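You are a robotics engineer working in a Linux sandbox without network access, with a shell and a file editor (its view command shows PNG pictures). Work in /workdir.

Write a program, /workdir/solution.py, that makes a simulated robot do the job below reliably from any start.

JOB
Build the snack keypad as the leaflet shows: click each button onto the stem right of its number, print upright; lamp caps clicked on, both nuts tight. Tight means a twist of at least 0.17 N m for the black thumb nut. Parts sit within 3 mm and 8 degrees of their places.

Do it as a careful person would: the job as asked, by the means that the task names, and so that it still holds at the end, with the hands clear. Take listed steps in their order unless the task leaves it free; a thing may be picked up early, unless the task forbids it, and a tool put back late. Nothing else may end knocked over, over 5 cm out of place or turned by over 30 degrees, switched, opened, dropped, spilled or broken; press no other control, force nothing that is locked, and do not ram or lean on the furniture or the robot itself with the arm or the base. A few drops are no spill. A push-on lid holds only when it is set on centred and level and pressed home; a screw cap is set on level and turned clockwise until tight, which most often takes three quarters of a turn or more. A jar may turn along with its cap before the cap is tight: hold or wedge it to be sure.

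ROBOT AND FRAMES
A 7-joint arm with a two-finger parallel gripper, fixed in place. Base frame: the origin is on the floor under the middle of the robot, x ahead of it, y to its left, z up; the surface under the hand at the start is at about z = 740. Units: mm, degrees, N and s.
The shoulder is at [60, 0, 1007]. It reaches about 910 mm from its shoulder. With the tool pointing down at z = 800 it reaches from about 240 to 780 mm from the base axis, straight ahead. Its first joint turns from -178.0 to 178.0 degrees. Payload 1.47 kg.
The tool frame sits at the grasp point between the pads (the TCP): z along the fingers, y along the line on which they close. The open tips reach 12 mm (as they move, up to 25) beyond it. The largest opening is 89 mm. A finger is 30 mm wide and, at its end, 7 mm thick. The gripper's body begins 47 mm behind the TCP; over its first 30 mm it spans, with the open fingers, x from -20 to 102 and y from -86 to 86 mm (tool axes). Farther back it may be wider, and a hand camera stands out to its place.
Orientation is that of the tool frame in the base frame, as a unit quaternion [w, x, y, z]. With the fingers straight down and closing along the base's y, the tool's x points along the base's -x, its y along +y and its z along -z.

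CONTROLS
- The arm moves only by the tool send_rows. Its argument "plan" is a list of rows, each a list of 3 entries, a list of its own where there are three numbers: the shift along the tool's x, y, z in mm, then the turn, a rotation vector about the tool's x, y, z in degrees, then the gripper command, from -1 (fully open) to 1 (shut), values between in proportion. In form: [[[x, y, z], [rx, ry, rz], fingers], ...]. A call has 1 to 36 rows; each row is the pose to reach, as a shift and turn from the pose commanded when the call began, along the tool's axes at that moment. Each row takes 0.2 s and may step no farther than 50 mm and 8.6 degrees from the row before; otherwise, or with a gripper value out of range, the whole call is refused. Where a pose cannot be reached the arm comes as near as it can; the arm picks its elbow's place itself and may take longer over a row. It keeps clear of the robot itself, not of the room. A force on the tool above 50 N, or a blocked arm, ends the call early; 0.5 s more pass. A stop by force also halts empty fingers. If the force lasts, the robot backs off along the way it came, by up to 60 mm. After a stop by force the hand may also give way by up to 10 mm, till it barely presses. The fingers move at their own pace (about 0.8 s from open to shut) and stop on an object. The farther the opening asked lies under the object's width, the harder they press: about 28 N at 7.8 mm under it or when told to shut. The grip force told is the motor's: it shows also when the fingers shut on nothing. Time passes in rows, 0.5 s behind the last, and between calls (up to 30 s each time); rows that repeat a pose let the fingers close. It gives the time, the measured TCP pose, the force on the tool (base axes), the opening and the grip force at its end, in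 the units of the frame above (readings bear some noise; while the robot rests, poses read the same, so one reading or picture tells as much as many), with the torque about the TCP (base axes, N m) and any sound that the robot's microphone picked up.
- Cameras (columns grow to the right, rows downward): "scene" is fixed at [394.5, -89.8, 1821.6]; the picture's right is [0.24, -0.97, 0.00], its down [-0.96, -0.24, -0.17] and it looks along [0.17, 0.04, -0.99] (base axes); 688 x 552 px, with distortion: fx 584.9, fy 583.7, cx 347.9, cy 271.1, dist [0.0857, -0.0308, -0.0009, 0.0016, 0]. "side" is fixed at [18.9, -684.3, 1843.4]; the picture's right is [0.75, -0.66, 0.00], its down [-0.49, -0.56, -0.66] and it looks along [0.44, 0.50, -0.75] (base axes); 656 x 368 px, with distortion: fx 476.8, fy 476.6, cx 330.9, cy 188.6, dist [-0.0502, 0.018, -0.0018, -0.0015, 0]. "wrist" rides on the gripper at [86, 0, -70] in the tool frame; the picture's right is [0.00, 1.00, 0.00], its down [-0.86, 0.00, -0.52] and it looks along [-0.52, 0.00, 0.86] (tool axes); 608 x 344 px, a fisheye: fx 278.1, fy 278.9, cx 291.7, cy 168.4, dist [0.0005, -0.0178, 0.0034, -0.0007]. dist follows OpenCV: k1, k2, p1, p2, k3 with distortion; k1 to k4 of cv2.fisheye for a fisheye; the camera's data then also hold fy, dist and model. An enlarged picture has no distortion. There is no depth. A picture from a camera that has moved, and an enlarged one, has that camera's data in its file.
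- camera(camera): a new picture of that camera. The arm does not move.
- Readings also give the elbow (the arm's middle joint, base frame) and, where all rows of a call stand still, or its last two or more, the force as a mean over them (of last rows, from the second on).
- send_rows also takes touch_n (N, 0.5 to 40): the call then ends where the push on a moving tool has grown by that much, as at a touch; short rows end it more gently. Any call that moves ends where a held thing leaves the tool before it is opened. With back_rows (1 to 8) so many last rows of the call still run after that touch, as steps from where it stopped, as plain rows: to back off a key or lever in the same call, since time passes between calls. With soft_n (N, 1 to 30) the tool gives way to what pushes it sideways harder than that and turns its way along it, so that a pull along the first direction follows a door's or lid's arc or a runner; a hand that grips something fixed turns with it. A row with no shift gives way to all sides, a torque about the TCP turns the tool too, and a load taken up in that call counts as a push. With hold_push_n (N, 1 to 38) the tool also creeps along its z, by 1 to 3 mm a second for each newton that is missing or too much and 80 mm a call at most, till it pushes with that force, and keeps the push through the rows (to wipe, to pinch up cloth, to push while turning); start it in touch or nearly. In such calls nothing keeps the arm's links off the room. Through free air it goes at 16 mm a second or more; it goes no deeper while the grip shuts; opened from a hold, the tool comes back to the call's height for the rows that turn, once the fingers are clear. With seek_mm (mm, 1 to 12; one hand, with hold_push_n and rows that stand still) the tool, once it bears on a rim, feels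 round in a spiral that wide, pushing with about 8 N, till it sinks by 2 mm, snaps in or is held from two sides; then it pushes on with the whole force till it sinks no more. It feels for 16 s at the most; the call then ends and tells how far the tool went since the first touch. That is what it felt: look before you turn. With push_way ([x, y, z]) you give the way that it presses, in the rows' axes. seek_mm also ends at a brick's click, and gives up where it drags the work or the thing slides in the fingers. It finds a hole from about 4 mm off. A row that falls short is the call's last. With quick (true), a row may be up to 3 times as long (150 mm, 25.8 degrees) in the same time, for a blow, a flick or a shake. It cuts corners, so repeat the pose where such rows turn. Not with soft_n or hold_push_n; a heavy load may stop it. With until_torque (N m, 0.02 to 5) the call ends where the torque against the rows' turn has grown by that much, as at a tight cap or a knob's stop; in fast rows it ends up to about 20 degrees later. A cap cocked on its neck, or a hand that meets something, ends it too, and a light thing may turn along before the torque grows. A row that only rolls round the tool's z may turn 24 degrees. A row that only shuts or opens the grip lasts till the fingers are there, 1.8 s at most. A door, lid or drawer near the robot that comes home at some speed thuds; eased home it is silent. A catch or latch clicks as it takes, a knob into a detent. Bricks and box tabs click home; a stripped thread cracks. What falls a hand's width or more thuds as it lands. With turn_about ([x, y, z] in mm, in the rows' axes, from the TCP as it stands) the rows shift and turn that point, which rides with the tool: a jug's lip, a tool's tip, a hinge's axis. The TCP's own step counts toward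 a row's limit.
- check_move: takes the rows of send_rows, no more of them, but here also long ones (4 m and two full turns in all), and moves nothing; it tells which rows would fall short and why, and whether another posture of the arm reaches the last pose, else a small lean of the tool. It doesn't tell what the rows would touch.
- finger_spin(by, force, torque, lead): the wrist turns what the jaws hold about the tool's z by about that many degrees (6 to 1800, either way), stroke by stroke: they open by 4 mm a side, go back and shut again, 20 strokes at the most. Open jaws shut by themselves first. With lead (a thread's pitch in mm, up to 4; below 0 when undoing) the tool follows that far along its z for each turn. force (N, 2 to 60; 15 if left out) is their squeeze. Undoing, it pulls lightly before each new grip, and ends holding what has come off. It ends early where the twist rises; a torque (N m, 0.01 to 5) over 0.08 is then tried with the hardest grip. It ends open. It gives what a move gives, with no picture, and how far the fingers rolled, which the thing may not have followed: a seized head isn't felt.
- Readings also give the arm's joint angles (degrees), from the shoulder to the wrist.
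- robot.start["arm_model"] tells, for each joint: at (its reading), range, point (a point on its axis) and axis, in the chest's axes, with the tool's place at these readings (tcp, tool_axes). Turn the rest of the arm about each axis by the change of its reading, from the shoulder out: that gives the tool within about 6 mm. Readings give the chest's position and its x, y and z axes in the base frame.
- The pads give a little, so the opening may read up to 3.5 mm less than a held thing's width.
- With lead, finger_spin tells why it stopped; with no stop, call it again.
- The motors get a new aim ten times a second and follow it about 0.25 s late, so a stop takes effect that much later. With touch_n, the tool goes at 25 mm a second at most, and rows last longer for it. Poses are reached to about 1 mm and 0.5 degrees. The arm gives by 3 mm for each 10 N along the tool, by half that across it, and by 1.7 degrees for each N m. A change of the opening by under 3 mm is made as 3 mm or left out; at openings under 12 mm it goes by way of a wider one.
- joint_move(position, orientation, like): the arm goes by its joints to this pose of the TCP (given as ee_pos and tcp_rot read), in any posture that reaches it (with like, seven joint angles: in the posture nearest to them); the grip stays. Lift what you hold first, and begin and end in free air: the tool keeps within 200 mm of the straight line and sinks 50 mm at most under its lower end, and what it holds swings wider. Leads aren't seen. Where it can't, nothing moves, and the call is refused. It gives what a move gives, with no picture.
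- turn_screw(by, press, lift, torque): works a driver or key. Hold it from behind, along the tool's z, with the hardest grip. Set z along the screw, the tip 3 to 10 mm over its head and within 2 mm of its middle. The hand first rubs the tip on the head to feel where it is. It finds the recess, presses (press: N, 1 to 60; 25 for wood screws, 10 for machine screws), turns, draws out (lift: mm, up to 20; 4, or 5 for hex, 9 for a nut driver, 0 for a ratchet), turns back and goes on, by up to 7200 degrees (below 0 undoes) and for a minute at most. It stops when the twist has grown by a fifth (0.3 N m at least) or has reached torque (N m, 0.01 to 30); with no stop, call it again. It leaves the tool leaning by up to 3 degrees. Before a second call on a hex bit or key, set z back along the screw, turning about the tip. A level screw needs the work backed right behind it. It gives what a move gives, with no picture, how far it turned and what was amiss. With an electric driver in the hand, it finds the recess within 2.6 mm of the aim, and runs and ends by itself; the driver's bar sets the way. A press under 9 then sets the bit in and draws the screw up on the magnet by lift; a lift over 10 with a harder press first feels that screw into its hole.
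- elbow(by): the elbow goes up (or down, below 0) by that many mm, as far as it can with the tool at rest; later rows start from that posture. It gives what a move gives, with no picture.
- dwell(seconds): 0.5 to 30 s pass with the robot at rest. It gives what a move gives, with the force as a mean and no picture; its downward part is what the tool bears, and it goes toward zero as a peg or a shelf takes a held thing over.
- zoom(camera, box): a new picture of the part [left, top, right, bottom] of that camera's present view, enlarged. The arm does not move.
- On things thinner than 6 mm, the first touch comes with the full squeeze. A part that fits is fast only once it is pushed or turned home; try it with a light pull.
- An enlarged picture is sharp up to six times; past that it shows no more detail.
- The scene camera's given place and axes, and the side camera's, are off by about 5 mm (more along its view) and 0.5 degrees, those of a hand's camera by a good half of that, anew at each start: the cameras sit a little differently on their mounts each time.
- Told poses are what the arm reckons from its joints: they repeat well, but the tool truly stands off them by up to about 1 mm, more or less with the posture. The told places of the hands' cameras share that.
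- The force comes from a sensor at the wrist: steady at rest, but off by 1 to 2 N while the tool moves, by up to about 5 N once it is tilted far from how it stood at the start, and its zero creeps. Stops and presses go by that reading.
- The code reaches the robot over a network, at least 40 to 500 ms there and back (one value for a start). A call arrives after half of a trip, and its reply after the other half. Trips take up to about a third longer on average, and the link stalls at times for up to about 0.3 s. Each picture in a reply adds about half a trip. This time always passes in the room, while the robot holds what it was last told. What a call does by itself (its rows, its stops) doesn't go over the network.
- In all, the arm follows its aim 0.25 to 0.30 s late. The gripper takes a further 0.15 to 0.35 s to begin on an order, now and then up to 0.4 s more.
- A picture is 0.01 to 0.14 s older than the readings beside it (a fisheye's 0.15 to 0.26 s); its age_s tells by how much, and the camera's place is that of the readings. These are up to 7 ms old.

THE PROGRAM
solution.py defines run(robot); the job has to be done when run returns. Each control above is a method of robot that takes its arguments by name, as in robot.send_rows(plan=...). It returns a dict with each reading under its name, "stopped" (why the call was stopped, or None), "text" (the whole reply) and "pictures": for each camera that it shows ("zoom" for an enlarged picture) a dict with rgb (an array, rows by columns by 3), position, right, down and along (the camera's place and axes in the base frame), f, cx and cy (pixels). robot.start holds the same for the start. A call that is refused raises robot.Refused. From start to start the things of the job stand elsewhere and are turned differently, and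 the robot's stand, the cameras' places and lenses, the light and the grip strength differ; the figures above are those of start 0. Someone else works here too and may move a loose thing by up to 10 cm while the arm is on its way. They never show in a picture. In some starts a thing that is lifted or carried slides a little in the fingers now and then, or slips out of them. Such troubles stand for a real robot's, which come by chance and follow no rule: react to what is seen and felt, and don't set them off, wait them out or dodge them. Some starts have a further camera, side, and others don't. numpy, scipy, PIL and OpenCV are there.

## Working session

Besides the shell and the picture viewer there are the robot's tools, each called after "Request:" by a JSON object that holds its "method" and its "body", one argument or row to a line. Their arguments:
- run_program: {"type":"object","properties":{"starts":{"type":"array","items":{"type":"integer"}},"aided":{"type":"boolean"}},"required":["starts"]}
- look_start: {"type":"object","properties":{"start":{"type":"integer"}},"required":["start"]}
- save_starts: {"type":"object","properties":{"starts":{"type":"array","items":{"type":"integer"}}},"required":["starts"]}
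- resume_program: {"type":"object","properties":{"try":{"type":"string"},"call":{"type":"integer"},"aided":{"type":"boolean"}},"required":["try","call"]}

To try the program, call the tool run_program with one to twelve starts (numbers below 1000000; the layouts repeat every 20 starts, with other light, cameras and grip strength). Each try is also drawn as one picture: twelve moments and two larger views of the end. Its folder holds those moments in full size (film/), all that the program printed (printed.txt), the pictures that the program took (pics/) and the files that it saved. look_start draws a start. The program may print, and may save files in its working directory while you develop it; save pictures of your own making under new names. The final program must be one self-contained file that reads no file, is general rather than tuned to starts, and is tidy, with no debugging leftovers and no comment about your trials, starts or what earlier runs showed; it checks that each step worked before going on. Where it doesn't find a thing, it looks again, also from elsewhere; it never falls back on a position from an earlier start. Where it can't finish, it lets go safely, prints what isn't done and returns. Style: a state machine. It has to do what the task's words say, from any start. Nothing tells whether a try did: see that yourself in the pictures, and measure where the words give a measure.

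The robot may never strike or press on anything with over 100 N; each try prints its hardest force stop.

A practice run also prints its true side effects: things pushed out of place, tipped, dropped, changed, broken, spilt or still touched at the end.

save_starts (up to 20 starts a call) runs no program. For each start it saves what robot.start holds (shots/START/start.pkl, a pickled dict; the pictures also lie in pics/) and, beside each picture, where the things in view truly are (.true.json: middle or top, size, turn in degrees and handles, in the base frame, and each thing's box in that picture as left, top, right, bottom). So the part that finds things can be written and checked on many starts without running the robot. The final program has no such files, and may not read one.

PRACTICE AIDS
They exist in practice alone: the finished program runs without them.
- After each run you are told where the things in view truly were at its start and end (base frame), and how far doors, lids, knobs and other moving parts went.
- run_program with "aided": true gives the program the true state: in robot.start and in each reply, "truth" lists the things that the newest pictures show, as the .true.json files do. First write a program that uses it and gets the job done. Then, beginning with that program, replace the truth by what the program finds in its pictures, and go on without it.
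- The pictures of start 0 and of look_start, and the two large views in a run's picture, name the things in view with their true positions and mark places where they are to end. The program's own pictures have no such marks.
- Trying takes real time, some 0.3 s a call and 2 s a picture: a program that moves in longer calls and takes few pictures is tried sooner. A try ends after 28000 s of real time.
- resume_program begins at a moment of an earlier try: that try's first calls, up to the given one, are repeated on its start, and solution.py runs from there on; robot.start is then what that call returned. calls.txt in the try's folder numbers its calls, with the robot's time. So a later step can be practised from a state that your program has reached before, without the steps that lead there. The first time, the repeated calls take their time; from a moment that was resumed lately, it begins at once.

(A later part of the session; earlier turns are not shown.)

View /workdir/tmp/m.png

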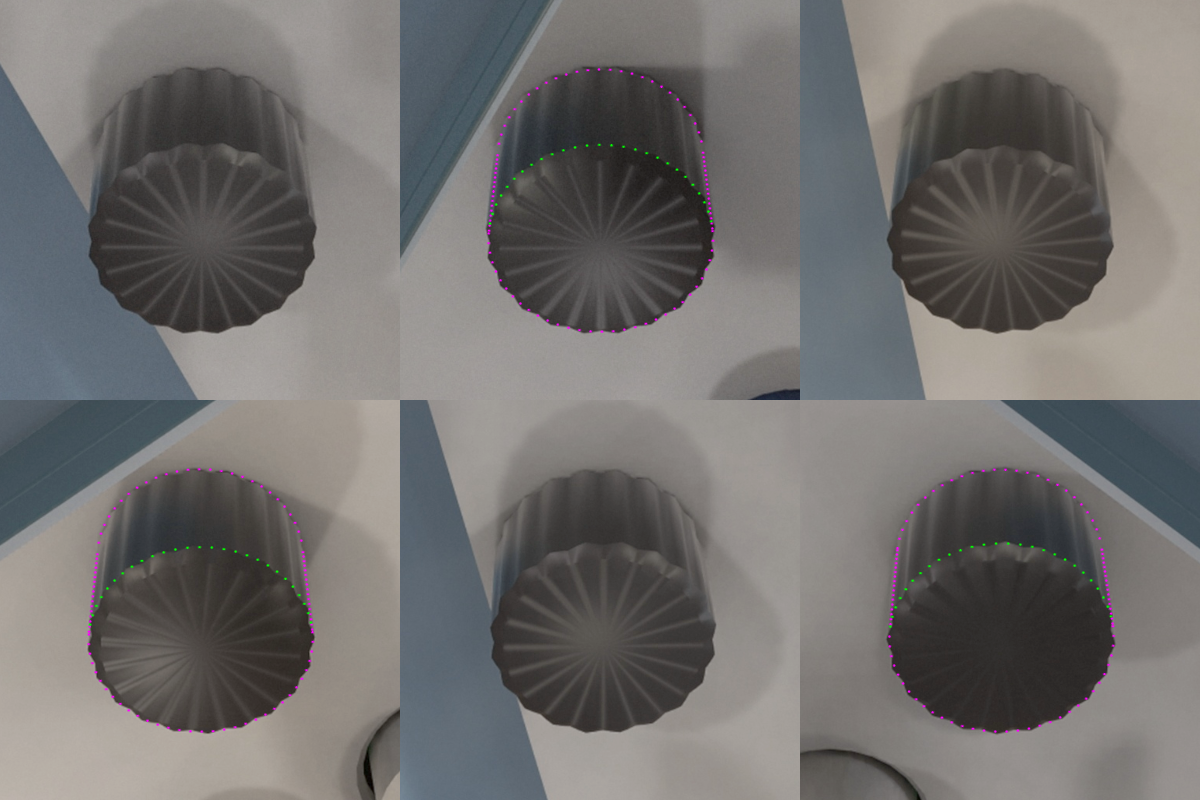

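```bash
cd /workdir && wc -l src/*.py && cat src/80_job.py
```

```text
   85 src/10_head.py
   59 src/20_shapes.py
   68 src/25_kit.py
   37 src/26_prints.py
  144 src/30_view.py
  204 src/35_parts.py
   23 src/40_calib.py
  195 src/50_bench.py
  195 src/60_arm.py
  184 src/65_plan.py
  456 src/80_job.py
 1650 total


# ---------------------------------------------------------------- the job

ON_FLOOR = (1.5, 1.5, 0.01, 0.01, 0.01, 3)
PART_LOAD = np.array([[0, 0, 0, 14.0]])
TIGHT = 0.25
MOST_TRIES = 9


class Job:
    """The state machine: each state does one step, checks it and gives the next state."""

    def __init__(self, robot):
        self.robot, self.arm = robot, Arm(robot)
        self.bench = self.planner = self.scene_views = None
        self.scene_error = Pose(np.zeros(3))
        self.side = 1 if self.arm.pose.at[1] < 0 else -1
        self.part = self.move = self.held = None
        self.setbacks = self.searches = self.plans = 0

    @property
    def left_to_do(self):
        return STEPS[len(self.bench.fitted):] if self.bench else STEPS

    @property
    def name(self):
        return self.left_to_do[0]

    def run(self):
        state = self.find_board
        while state:
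            try:
                state = state()
            except (Setback, self.robot.Refused) as trouble:
                print(f"{self.name}: {trouble}")
                self.setbacks += 1
                state = self.recover if self.setbacks <= MOST_TRIES else self.give_up

    # ---- helpers

    def park(self):
        """Swings the arm aside, out of the scene camera's way, to the other side each time."""
        self.side = -self.side
        goal = Pose(self.arm.joints.shoulder + level(70 * self.side) * 450 + UP * 40, hand(70 * self.side))
        if self.planner:
            self.planner.travel(goal)
        else:
            self.arm.swing(goal, self.arm.joints.posture(goal))

    def scene_map(self, views):
        for view in views:
            view.camera = self.scene_error @ view.camera
        return Map(views, (600, 0, TABLE_HEIGHT + 18), 400, 750)

    def go_look(self, point, sight, distance):
        self.planner.travel(self.planner.viewpoint(point, sight, distance))

    def glance(self, point, half=100, lost_colour=None):
        """Notes the loose parts round a point in a wide wrist picture."""
        middle = (*point[:2], self.bench.height(MAT_TOP + 10))
        self.bench.note(Map([self.arm.look(point, half)], middle, half * 1.3, half * 1.3), lost_colour)

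    def take(self, pose, grasp, width, load, deeper=0.0):
        """Goes down from the hover and closes the fingers on a thing."""
        self.arm.line(grasp.shifted(-UP * deeper), step=5, touch_n=4)
        if self.arm.pose.at[2] - grasp.at[2] > 1.5:
            raise Setback("the fingers met something on the way down")
        self.arm.grip(0)
        if abs(self.arm.width - width) > 2:
            raise Setback(f"the fingers closed to {self.arm.width} mm instead of {width} mm")
        self.held = self.arm.pose.inverse() @ pose
        self.held.at[1] = (grasp.inverse() @ pose).at[1]
        self.arm.load = spheres_at(self.held, load)

    @property
    def holding(self):
        return self.held is not None and self.arm.width > 10

    def check_hold(self):
        if not self.holding:
            raise Setback("it slipped out of the fingers")

    def let_go(self, slack):
        """Eases off, opens the fingers a little and rises."""
        self.arm.ease_off()
        self.arm.grip(min(self.arm.width + slack, Arm.WIDEST))
        self.held, self.arm.load = None, np.zeros((0, 4))
        self.arm.lift(HOVER, step=10, rest=3)

    def come_down(self, goal):
        """Goes down to a pose in stages, as each one takes out some of the error of the last."""
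        for rise in (7, 3, 0):
            if self.arm.line(goal.shifted(UP * rise), step=5, touch_n=4):
                raise Setback("it met something on the way down")
        self.check_hold()

    def over_release(self):
        """How far the hand is over the pose at which the held thing is home."""
        return self.arm.pose.at[2] - self.move.release.at[2]

    # ---- states: finding the way about

    def find_board(self):
        self.park()
        chart = self.scene_map(self.arm.overview())
        cells = chart.mat_cells()
        if cells is None:
            raise Setback("the mat is not seen")
        self.arm.casts["scene"] += chart.balance(cells)
        board = chart.panel("green", BOARD, TABLE_HEIGHT - TABLE_TOP)
        if board is None:
            raise Setback("the board is not seen")
        self.bench = Bench(board, *chart.rectangle(cells, board.at[2] + MAT_TOP))
        self.planner, self.scene_views = Planner(self.arm, self.bench), chart.views
        return self.calibrate

    def calibrate(self):
        arm, bench, views = self.arm, self.bench, []
        for heading, tilt, aside in ((90, 0, 0), (0, 0, 70), (0, 20, 0), (0, 45, 0), (0, 0, -70), (-90, 0, 0)):
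            rot = hand(bench.board.yaw + heading, tilt)
            self.planner.travel(Pose(bench.board.place(EY * aside) - rot @ (Arm.CAMERA_AT + [-75, 0, 195]), rot))
            views.append(arm.look(bench.board.at, 105))
        arm_error, board, miss = calibrate(views, bench.board)
        if miss > 1:
            raise Setback("the views of the board do not agree")
        arm.mount_error, self.scene_error = arm_error, board @ bench.board.inverse()
        bench.board, bench.mat = board, self.scene_error @ bench.mat
        chart = Map(views, board.at + UP * MAT_TOP, 130, 200)
        arm.casts["wrist"] += chart.balance(chart.covered & ~bench.over_panel(chart))
        chart = self.scene_map(self.scene_views)
        bench.note_large_things(chart)
        bench.note(chart)
        self.scene_views = None
        return self.next_step

    def next_step(self):
        if not self.left_to_do:
            return self.finish
        return self.find_plate if self.name == "plate" else self.choose_part

    def search(self):
        """Looks over the whole table again: from above, and every third time with the wrist camera."""
        self.searches += 1
        if self.searches > MOST_TRIES:
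            print(f"{self.name}: it is nowhere to be seen")
            return self.give_up
        bench, colour = self.bench, COLOURS.get(self.name)
        if self.searches % 3:
            self.park()
            chart = self.scene_map(self.arm.overview())
            bench.note_large_things(chart)
            bench.note(chart, colour)
            return self.next_step
        bench.false_spots = []
        for x, y in itertools.product((60, -110, -260), (360, 120, -120, -360)):
            place = bench.mat.place((x, y if x != -110 else -y, 0))
            with contextlib.suppress(Setback):
                self.go_look(place, -UP, 260)
                self.glance(place, 160, colour)
        return self.next_step

    # ---- states: caps, buttons and nuts

    def choose_part(self):
        def order(part):
            known = part.kind is not None and (part.kind is not BUTTON or part.label is not None)
            on_panel = part.pose.at[2] > self.bench.height(0)
            return not known, part.kind is not None, on_panel, np.linalg.norm(part.pose.at - self.arm.pose.at)

        self.part = min((part for part in self.bench.parts if part.could_be(self.name)), key=order, default=None)
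        if self.part is None:
            return self.search
        return self.plan if self.part.kind else self.examine

    def examine(self):
        """Measures a part from above and from the side, and reads its print."""
        part, bench, arm = self.part, self.bench, self.arm
        self.go_look(part.pose.at, -UP, 175)
        self.glance(part.pose.at, lost_colour=part.colour if part.pose.at[2] > bench.height(0) else None)
        if part not in bench.parts:
            return self.choose_part
        views = [arm.look(part.pose.at, 26)]
        kinds = list(dict.fromkeys(KINDS[name] for name in COLOURS if COLOURS[name] == part.colour))
        guesses = rough_poses(views[0], kinds, part.colour, part.pose.at)
        pose = guesses[0][1]
        outward = (pose.at - arm.joints.shoulder) * [1, 1, 0]
        open_side = outward if np.linalg.norm(outward) < 600 else -outward
        for side in (pose.axis, -pose.axis) if pose.lean > 45 else (open_side,):
            self.go_look(pose.at, -unit(level(bearing(side)) + UP * 1.1), 160)
            views.append(arm.look(pose.at, 26))
        kind, label, pose, marks = locate(views, guesses, part.colour, bench.floors_near(pose.at, 14))
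        if min(marks) < GOOD_MATCH:
            bench.parts.remove(part)
            if max(marks) < GOOD_MATCH:
                bench.false_spots.append(part.pose.at)
            return self.choose_part
        if bench.floors_near(pose.at, 30)[:2] != bench.floors_near(pose.at, -30)[:2]:
            bench.note_mat_edge(views)
        part.kind, part.label, part.pose = kind, label, pose
        return self.choose_part

    def plan(self):
        """Chooses how to take the part; where there is no room, it deals with a neighbour first."""
        part, self.plans = self.part, self.plans + 1
        if self.plans > 2 * MOST_TRIES:
            print(f"{self.name}: it could not be brought to its seat")
            return self.give_up
        ready = part.kind is not BUTTON or part.label == self.name
        self.move = ready and self.planner.fitting(part, self.name)
        if self.move:
            return self.pick
        near = sorted((other for other in self.bench.parts if np.linalg.norm(other.pose.at - part.pose.at) < 50),
                      key=lambda other: np.linalg.norm(other.pose.at - part.pose.at))
        for self.part in near:
            if self.part.kind is None:
                return self.examine
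            self.move = self.planner.restaging(self.part)
            if self.move:
                return self.pick
        part.kind = part.label = None
        raise Setback("there is no way to take it")

    def pick(self):
        part, arm = self.part, self.arm
        held = self.move.pick.inverse() @ part.pose
        width = grip_width(part.kind, held)
        arm.grip(width + PICK_SLACK)
        self.planner.travel(self.move.pick.shifted(UP * HOVER))
        self.glance(part.pose.at, 70)
        seen, match = nudged(arm.look(part.pose.at, 26), part.kind, part.pose, part.colour)
        if match < GOOD_MATCH or np.linalg.norm(seen.at - part.pose.at) > 2.8:
            raise Setback("a part is no longer where it was")
        self.bench.confirm(part)
        part.pose, grasp = seen, seen @ held.inverse()
        if self.bench.space(part).hand_room(grasp, width + PICK_SLACK) < 0.3:
            return self.choose_part
        self.take(seen, grasp, width, PART_LOAD, deeper=0.8 * (seen.lean > 1))
        self.bench.parts.remove(part)
        arm.lift(HOVER, step=10)
        self.check_hold()
        return self.align if self.move.fits else self.set_down

    def set_down(self):
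        """Leaves the held part on a free spot."""
        part, arm = self.part, self.arm
        for _ in range(3):
            release = self.planner.setting_down(part, self.held)
            if release is None:
                break
            self.planner.travel(release.shifted(UP * HOVER))
            self.check_hold()
            place = release.place(self.held.at)
            self.glance(place, 70)
            if self.bench.space().hand_room(release, arm.width + PICK_SLACK) > 5:
                if not arm.line(release.shifted(UP * 3), step=5, touch_n=4):
                    arm.line(release.shifted(-UP * 4), step=1.5, touch_n=1.5)
                self.check_hold()
                self.let_go(PICK_SLACK)
                self.bench.parts.append(Part(part.colour, Pose(place)))
                return self.choose_part
        raise Setback("there is no free spot to set it down")

    def align(self):
        """Measures the held part and its stem or stud in one picture, and works out where the hand must go."""
        arm, part, name, seat = self.arm, self.part, self.name, self.bench.seat(self.name)
        self.planner.travel(self.move.release.shifted(UP * HOVER))
        self.check_hold()
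        view = arm.look(arm.pose.place(self.held.at + UP * 8), 30)
        seen = measure_hold(view, part, arm.pose @ self.held)
        if seen is None:
            return self.set_down
        self.held = arm.pose.inverse() @ seen
        post = self.bench.board @ Pose(np.array([*{**SEATS, **STUDS}[name], 0.0]))
        found, _ = fit_shape([view], STUD if name in STUDS else STEM, post, (0.7, 0.7, 0.01, 0.01, 0.01, 0.01),
                             reaches=(0.8, 0.5, 0.3, 0.2))
        rot = seat.rot if part.kind is BUTTON else toward(UP, seen.rot)
        release = self.move.release = Pose(seat.at + found.at - post.at, rot) @ self.held.inverse()
        if self.bench.space(seat=name).hand_room(release, arm.width + RELEASE_SLACK) < 0.2:
            return self.set_down
        return self.screw if part.kind is NUT else self.click

    def find_post(self, height, depth):
        """Lowers the held part over its stem or stud, whose top is so far over the seat, and lets it centre."""
        self.come_down(self.move.release.shifted(UP * (height + 2)))
        self.arm.line(self.move.release.shifted(-UP * 2), step=2, touch_n=2)
        for _ in range(2):
            self.arm.press(4, rows=10)
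            self.check_hold()
            if self.over_release() < height - depth:
                return
        raise Setback("it did not go onto its post")

    def push_home(self, *forces):
        """Pushes harder and harder until the part is heard to click, and tells whether it did."""
        for force in forces:
            if not self.arm.clicked:
                self.arm.press(force)
        return self.arm.clicked

    def click(self):
        self.arm.clicked = False
        self.find_post(STEM_TOP - SEATED_FOOT, 3.5)
        clicked = self.push_home(14, 20)
        self.let_go(RELEASE_SLACK)
        return self.verify if clicked else self.press_on_top

    def press_on_top(self):
        """Presses a part that is on its stem, but has not clicked, with the shut fingertips."""
        arm, seat = self.arm, self.bench.seat(self.name)
        top = hand_over(seat.at, self.move.release.yaw, 180 - self.move.release.lean, 0, 0)
        top = top.shifted(seat.place(UP * self.part.kind.half) - top.place([-12 * (top.lean < 176), 0, TIP]))
        arm.grip(0)
        arm.line(top.shifted(UP * 10), step=10, touch_n=4)
        arm.line(top.shifted(-UP * 2), step=2, touch_n=3)
        clicked = self.push_home(20, 32)
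        arm.lift(HOVER - 10, step=10, rest=3)
        arm.grip(2 * self.part.kind.radius + RELEASE_SLACK)
        return self.verify if clicked else self.pull_off

    def pull_off(self):
        """Takes a part that is not right off its stem again."""
        kind = self.part.kind
        self.take(self.bench.seat(self.name), self.move.release, 2 * kind.radius, PART_LOAD)
        self.arm.line(self.arm.pose.shifted(UP * 20), step=2)
        self.check_hold()
        self.arm.lift(HOVER - 20)
        return self.set_down

    def screw(self):
        """Sets the nut on its stud and spins it down until the twist has reached TIGHT."""
        arm = self.arm
        self.find_post(STUD_TOP - PLATE_TOP, 2.5)
        self.held, arm.load = None, np.zeros((0, 4))
        tight = any(arm.spin(900, TIGHT) for _ in range(6))
        arm.lift(HOVER, step=10, rest=3)
        if not tight:
            raise Setback("it did not come tight")
        return self.verify

    def verify(self):
        """Checks in a picture that the part sits down on its seat, with its print upright."""
        kind, colour, seat = self.part.kind, self.part.colour, self.bench.seat(self.name)
        view = self.arm.look(seat.at, 26)
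        seen, _ = slide_shape(view, kind.shape, seat, 5, colour, (UP, self.arm.pose.rot[:, 1] / 4), 0.5)
        seen, _ = fit_shape([view], kind.shape, seen, (0.4, 0.4, 2, 1, 1, 0.01), colour)
        label, seen = read_print(view, seen, [self.name], 40) if kind is BUTTON else (None, seen)
        self.report = seat.local(seen.at), agreement(view, kind, seen, colour), label, wrap(seen.yaw - seat.yaw)
        if agreement(view, kind, seen, colour) < GOOD_MATCH:
            raise Setback("it is not seen on its seat")
        if abs(seen.at[2] - seat.at[2]) > 2.5 or (label and abs(wrap(seen.yaw - seat.yaw)) > 6):
            return self.pull_off
        return self.step_done

    def step_done(self):
        self.bench.fitted.append(self.name)
        self.part = None
        self.setbacks = self.searches = self.plans = 0
        return self.next_step

    # ---- states: the plate

    def plate_views(self, plate):
        return [self.arm.look(plate.place((10, y, 0)), 65) for y in (60, -60)]

    def find_plate(self):
        bench, arm = self.bench, self.arm
        if bench.plate is None:
            return self.search
        self.go_look(bench.plate.at, -UP, 260)
        views = [arm.look(bench.plate.at, 170)]
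        plate = Map(views, bench.plate.at, 200, 200).panel("white", PLATE, bench.plate.at[2])
        if plate is None:
            return self.search
        self.go_look(plate.at, unit(plate.rot[:, 0] * 0.7 - UP), 230)
        views.append(arm.look(plate.at, 125))
        bench.plate, match = fit_shape(views, PLATE, plate, (2, 2, 4, 3, 3, 2))
        return self.lift_plate

    def lift_plate(self):
        bench, arm = self.bench, self.arm
        rot = hand(0, 20)
        hold = Pose(np.array([*HANDLE, 6.5]) - rot @ [-3, 0, TIP], rot)
        arm.grip(2 * HANDLE_HALF[1] + 12)
        self.planner.travel((bench.plate @ hold).shifted(UP * HOVER))
        seen, match = fit_shape(self.plate_views(bench.plate), PLATE, bench.plate, ON_FLOOR)
        if match < 0.3 or np.linalg.norm(seen.at - bench.plate.at) > 2.5:
            raise Setback("it is no longer where it was")
        outline = sheet(Pose(-UP), *PLATE_HALF, 19).reshape(-1, 3)
        self.take(seen, seen @ hold, 2 * HANDLE_HALF[1], np.column_stack([outline, np.full(len(outline), 2)]))
        bench.rails, bench.plate = [prism(seen.at, bench.height(RAIL_TOP), PLATE_HALF, yaw=seen.yaw)], None
        arm.lift(HOVER + 20, step=6)
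        self.check_hold()
        return self.lay_plate

    def lay_plate(self):
        bench, arm, seat = self.bench, self.arm, self.bench.seat("plate")
        self.planner.travel((seat @ self.held.inverse()).shifted(UP * 30))
        self.check_hold()
        views = self.plate_views(arm.pose @ self.held)
        seen, match = fit_shape(views, PLATE, arm.pose @ self.held, (2, 2, 2, 1, 3, 1), reaches=(3, 2, 1, 0.6, 0.4, 0.25))
        self.held = arm.pose.inverse() @ seen
        release = seat @ self.held.inverse()
        self.move = Move(arm.pose, release, True)
        self.come_down(release.shifted(UP * (STUD_TOP - PLATE_TOP + PLATE_THICK + 2)))
        arm.line(release.shifted(-UP * 3), step=2, touch_n=3)
        if self.over_release() > 2:
            arm.press(3, rows=20)
        if self.over_release() > 2:
            raise Setback("it did not go down over the buttons")
        self.let_go(4)
        return self.verify_plate

    def verify_plate(self):
        bench, seat = self.bench, self.bench.seat("plate")
        bench.plate, match = fit_shape(self.plate_views(seat), PLATE, seat, (1, 1, 3, 2, 2, 1))
        self.report = seat.local(bench.plate.at), match, bench.plate.lean
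        return self.step_done

    # ---- states: trouble and the end

    def recover(self):
        """Gets the hand clear and takes the step up again from what is then seen."""
        arm = self.arm
        if self.bench is None:
            return self.find_board
        if self.scene_views:
            return self.calibrate
        if self.holding:
            arm.line(arm.pose.shifted(UP * 25), step=10)
            if self.name == "plate":
                return self.lay_plate
            return self.align if self.move.fits and self.setbacks % 2 else self.set_down
        dropped = self.held is not None
        self.let_go(6)
        if self.part in self.bench.parts:
            self.part.kind = self.part.label = None
        return self.search if dropped else self.next_step

    def give_up(self):
        """Lowers what the hand holds until it rests, lets go and says what is left."""
        with contextlib.suppress(Setback, self.robot.Refused):
            if self.holding:
                self.arm.line(self.arm.pose.shifted(-UP * 250), step=10, touch_n=3)
            self.let_go(8)
        print("Not done:", ", ".join(self.left_to_do))
        return None

    def finish(self):
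        self.arm.line(self.planner.raised(self.arm.pose, 100))
        print("The keypad is built.")
        return None


def run(robot):
    Job(robot).run()
```

```bash
cd /workdir && cat src/10_head.py src/20_shapes.py src/25_kit.py
```

```text
"""Builds the snack keypad: lamp caps and buttons, then the face plate, then both thumb nuts.

Units are mm, degrees and N. The hand's orientation is written as a heading (the way its camera
side faces) and a tilt about the line on which the fingers close (above 0 lifts the camera side).
"""
import contextlib
import functools
import itertools
from dataclasses import dataclass, field

import cv2
import numpy as np
from scipy import ndimage
from scipy.optimize import least_squares
from scipy.spatial.transform import Rotation

EX, EY, UP = np.eye(3)


# ---------------------------------------------------------------- geometry

def unit(v):
    return v / np.maximum(np.linalg.norm(v, axis=-1, keepdims=True), 1e-9)


def wrap(angle):
    return (angle + 180) % 360 - 180


def turn(vector):
    """The rotation matrix of a rotation vector in degrees."""
    return cv2.Rodrigues(np.radians(np.asarray(vector, float)))[0]


def turn_vector(rot):
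    return Rotation.from_matrix(rot).as_rotvec(degrees=True)


def bearing(v):
    return float(np.degrees(np.arctan2(v[1], v[0])))


def angle_between(a, b):
    return float(np.degrees(np.arccos(np.clip(unit(a) @ unit(b), -1, 1))))


def level(heading):
    return turn(UP * heading) @ EX


def hand(heading, tilt=0.0):
    return turn(UP * heading) @ np.diag([1.0, -1.0, -1.0]) @ turn(EY * tilt)


@dataclass
class Pose:
    at: np.ndarray
    rot: np.ndarray = field(default_factory=lambda: np.eye(3))

    def place(self, points):
        return np.asarray(points, float) @ self.rot.T + self.at

    def local(self, points):
        return (np.asarray(points, float) - self.at) @ self.rot

    def __matmul__(self, other):
        return Pose(self.place(other.at), self.rot @ other.rot)

    def inverse(self):
        return Pose(-self.at @ self.rot, self.rot.T)

    def shifted(self, by):
        return Pose(self.at + by, self.rot)

    @property
    def axis(self):
        return self.rot[:, 2]

    @property
    def lean(self):
        return angle_between(self.axis, UP)

    @property
    def yaw(self):
        return bearing(self.rot[:, 0])


# ---------------------------------------------------------------- shapes

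class Shape:
    """Points on the edges of a solid, each with its tangent and the normals of its two faces."""

    def __init__(self, *edge_lists):
        rows = [np.broadcast_arrays(*[np.atleast_2d(np.asarray(v, float)) for v in edge])
                for edges in edge_lists for edge in edges]
        self.points, self.tangents, self.face_a, self.face_b, crease = map(np.vstack, zip(*rows))
        self.crease = crease[:, 0] > 0

    def edges_seen(self, pose, eye):
        """The edge points that face the eye, the way out across each, and which are outline."""
        sight = pose.local(eye) - self.points
        a, b = (np.sum(face * sight, axis=1) > 0 for face in (self.face_a, self.face_b))
        seen = (a != b) | (a & self.crease)
        across = unit(np.cross(self.tangents[seen], sight[seen]))
        outward = np.sum(across * (self.face_a + self.face_b)[seen], axis=1, keepdims=True) >= 0
        return pose.place(self.points[seen]), np.where(outward, across, -across) @ pose.rot.T, (a != b)[seen]


def lathe(profile, centre=(0, 0, 0), count=60):
    """The edges of a solid of revolution from its (radius, height, is a crease) corners."""
    def spokes(offset):
        angles = (np.arange(count) + offset) * 2 * np.pi / count
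        return np.column_stack([np.cos(angles), np.sin(angles), np.zeros(count)])

    out, before, after = spokes(0), spokes(-0.5), spokes(0.5)
    corners = np.array(profile, float)[:, :2]
    slopes = unit(np.diff(corners, axis=0))
    edges = []
    for k, ((r, z), (dr, dz)) in enumerate(zip(corners, slopes)):
        if k:
            below = slopes[k - 1]
            edges.append((centre + out * r + UP * z, np.cross(UP, out), out * below[1] - UP * below[0],
                          out * dz - UP * dr, profile[k][2]))
        if dz:
            length = np.linalg.norm(corners[k + 1] - corners[k])
            steps = max(1, round(length))
            for s in (np.arange(steps) + 0.5) * length / steps:
                edges.append((centre + out * (r + s * dr) + UP * (z + s * dz), out * dr + UP * dz,
                              before * dz - UP * dr, after * dz - UP * dr, False))
    return edges


def block(low, high, spacing=1.0):
    """The edges of a box."""
    edges = []
    for along in range(3):
        i, j = (along + 1) % 3, (along + 2) % 3
        for si, sj in itertools.product((0, 1), repeat=2):
            run = np.arange(low[along] + spacing / 2, high[along], spacing)
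            points = np.zeros((len(run), 3))
            points[:, along], points[:, i], points[:, j] = run, (low, high)[si][i], (low, high)[sj][j]
            axes = np.eye(3)
            edges.append((points, axes[along], axes[i] * (2 * si - 1), axes[j] * (2 * sj - 1), False))
    return edges


# ---------------------------------------------------------------- the kit
# Places are in the frame of the circuit board's top face: x toward its top row, y to the left.

NUMBERS = [str(n) for n in range(1, 13)]
SEATS = {"red cap": (55, 66), "green cap": (55, 36), "C": (55, -57),
         **{name: (20 - 36 * (k // 4), 57 - 38 * (k % 4)) for k, name in enumerate(NUMBERS)}}
STUDS = {"left nut": (-8, 101), "right nut": (-8, -101)}
BASE_TOP, STEM_TOP, WALL_TOP, STUD_TOP = 3.0, 10.0, 8.0, 24.0
SEATED_FOOT, PLATE_TOP = 2.7, 10.5
STEPS = [*SEATS, "plate", *STUDS]


def stem_edges(x=0.0, y=0.0, count=32):
    """A stem on its square base."""
    profile = [(0, BASE_TOP, 0), (3.2, BASE_TOP, 0), (3.2, 8.8, 1), (2, STEM_TOP, 1), (0, STEM_TOP, 0)]
    return block((x - 6, y - 6, 0), (x + 6, y + 6, BASE_TOP)) + lathe(profile, (x, y, 0), count)


STEM = Shape(stem_edges())
STUD = Shape(lathe([(3, PLATE_TOP + 1, 0), (3, 22.4, 0), (2, STUD_TOP, 1), (0, STUD_TOP, 0)], count=32))
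BOARD = Shape(*[stem_edges(*seat, count=16) for seat in SEATS.values()])


@dataclass(eq=False)
class Kind:
    """A round part. Its frame lies at its middle, z toward its top and x toward the top of its print."""
    name: str
    radius: float
    half: float      # half its height
    straight: float  # its side is straight up to here
    lifts: tuple     # how far over its foot the fingertips may end when it is fitted
    shape: Shape

    def height(self, axis):
        """How far it reaches over and under its middle when its axis points some way."""
        return self.half * abs(axis[2]) + self.radius * np.hypot(*axis[:2])


BUTTON = Kind("button", 11, 9.5, 8, (8,),
              Shape(lathe([(0, -9.5, 0), (4.8, -9.5, 1), (11, -9.5, 1), (11, 8, 1), (9.45, 9.7, 1), (0, 9.7, 0)])))
CAP = Kind("cap", 7.5, 9.75, 5.25, (5.5, 7.5),
           Shape(lathe([(0, -9.75, 0), (4.8, -9.75, 1), (7, -9.75, 1), (7.5, -9.25, 0), (7.5, 5.25, 0), (6, 8.25, 0),
                        (3, 9.75, 0), (0, 9.75, 0)], count=48)))
NUT = Kind("nut", 11.8, 8.6, 8, (4,),
           Shape(lathe([(0, -8.5, 0), (4.4, -8.5, 1), (11.8, -8.5, 1), (11.8, 8.2, 1), (10.4, 9, 0), (0, 9, 0)])))

COLOURS = {"red cap": "red", "green cap": "green", "C": "red", "left nut": "black", "right nut": "black",
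           **{name: ("blue", "white", "yellow")[k // 4] for k, name in enumerate(NUMBERS)}}
KINDS = {name: CAP if "cap" in name else NUT if "nut" in name else BUTTON for name in COLOURS}

# The plate's frame is the board's, raised to the plate's top face.
PLATE_HALF, PLATE_THICK = (75, 115), 3.0
HANDLE, HANDLE_HALF, HANDLE_TOP = (55, -8), (9, 26), 17.0
RAIL_TOP, MAT_TOP, TABLE_TOP = -10.0, -24.0, -32.0
TABLE_HEIGHT = 740.0
MAT_TONES = (-0.3, 0.02)


def hole_edges(x, y, radius):
    return lathe([(radius + 1, -PLATE_THICK, 0), (radius, -PLATE_THICK, 0), (radius, 0, 0), (radius + 1, 0, 0)],
                 (x, y, 0), count=round(3 * radius))


PLATE = Shape(block((-PLATE_HALF[0], -PLATE_HALF[1], -PLATE_THICK), (*PLATE_HALF, 0), spacing=3),
              *[hole_edges(*seat, KINDS[name].radius + 1) for name, seat in SEATS.items()],
              *[hole_edges(*stud, 4) for stud in STUDS.values()])
```

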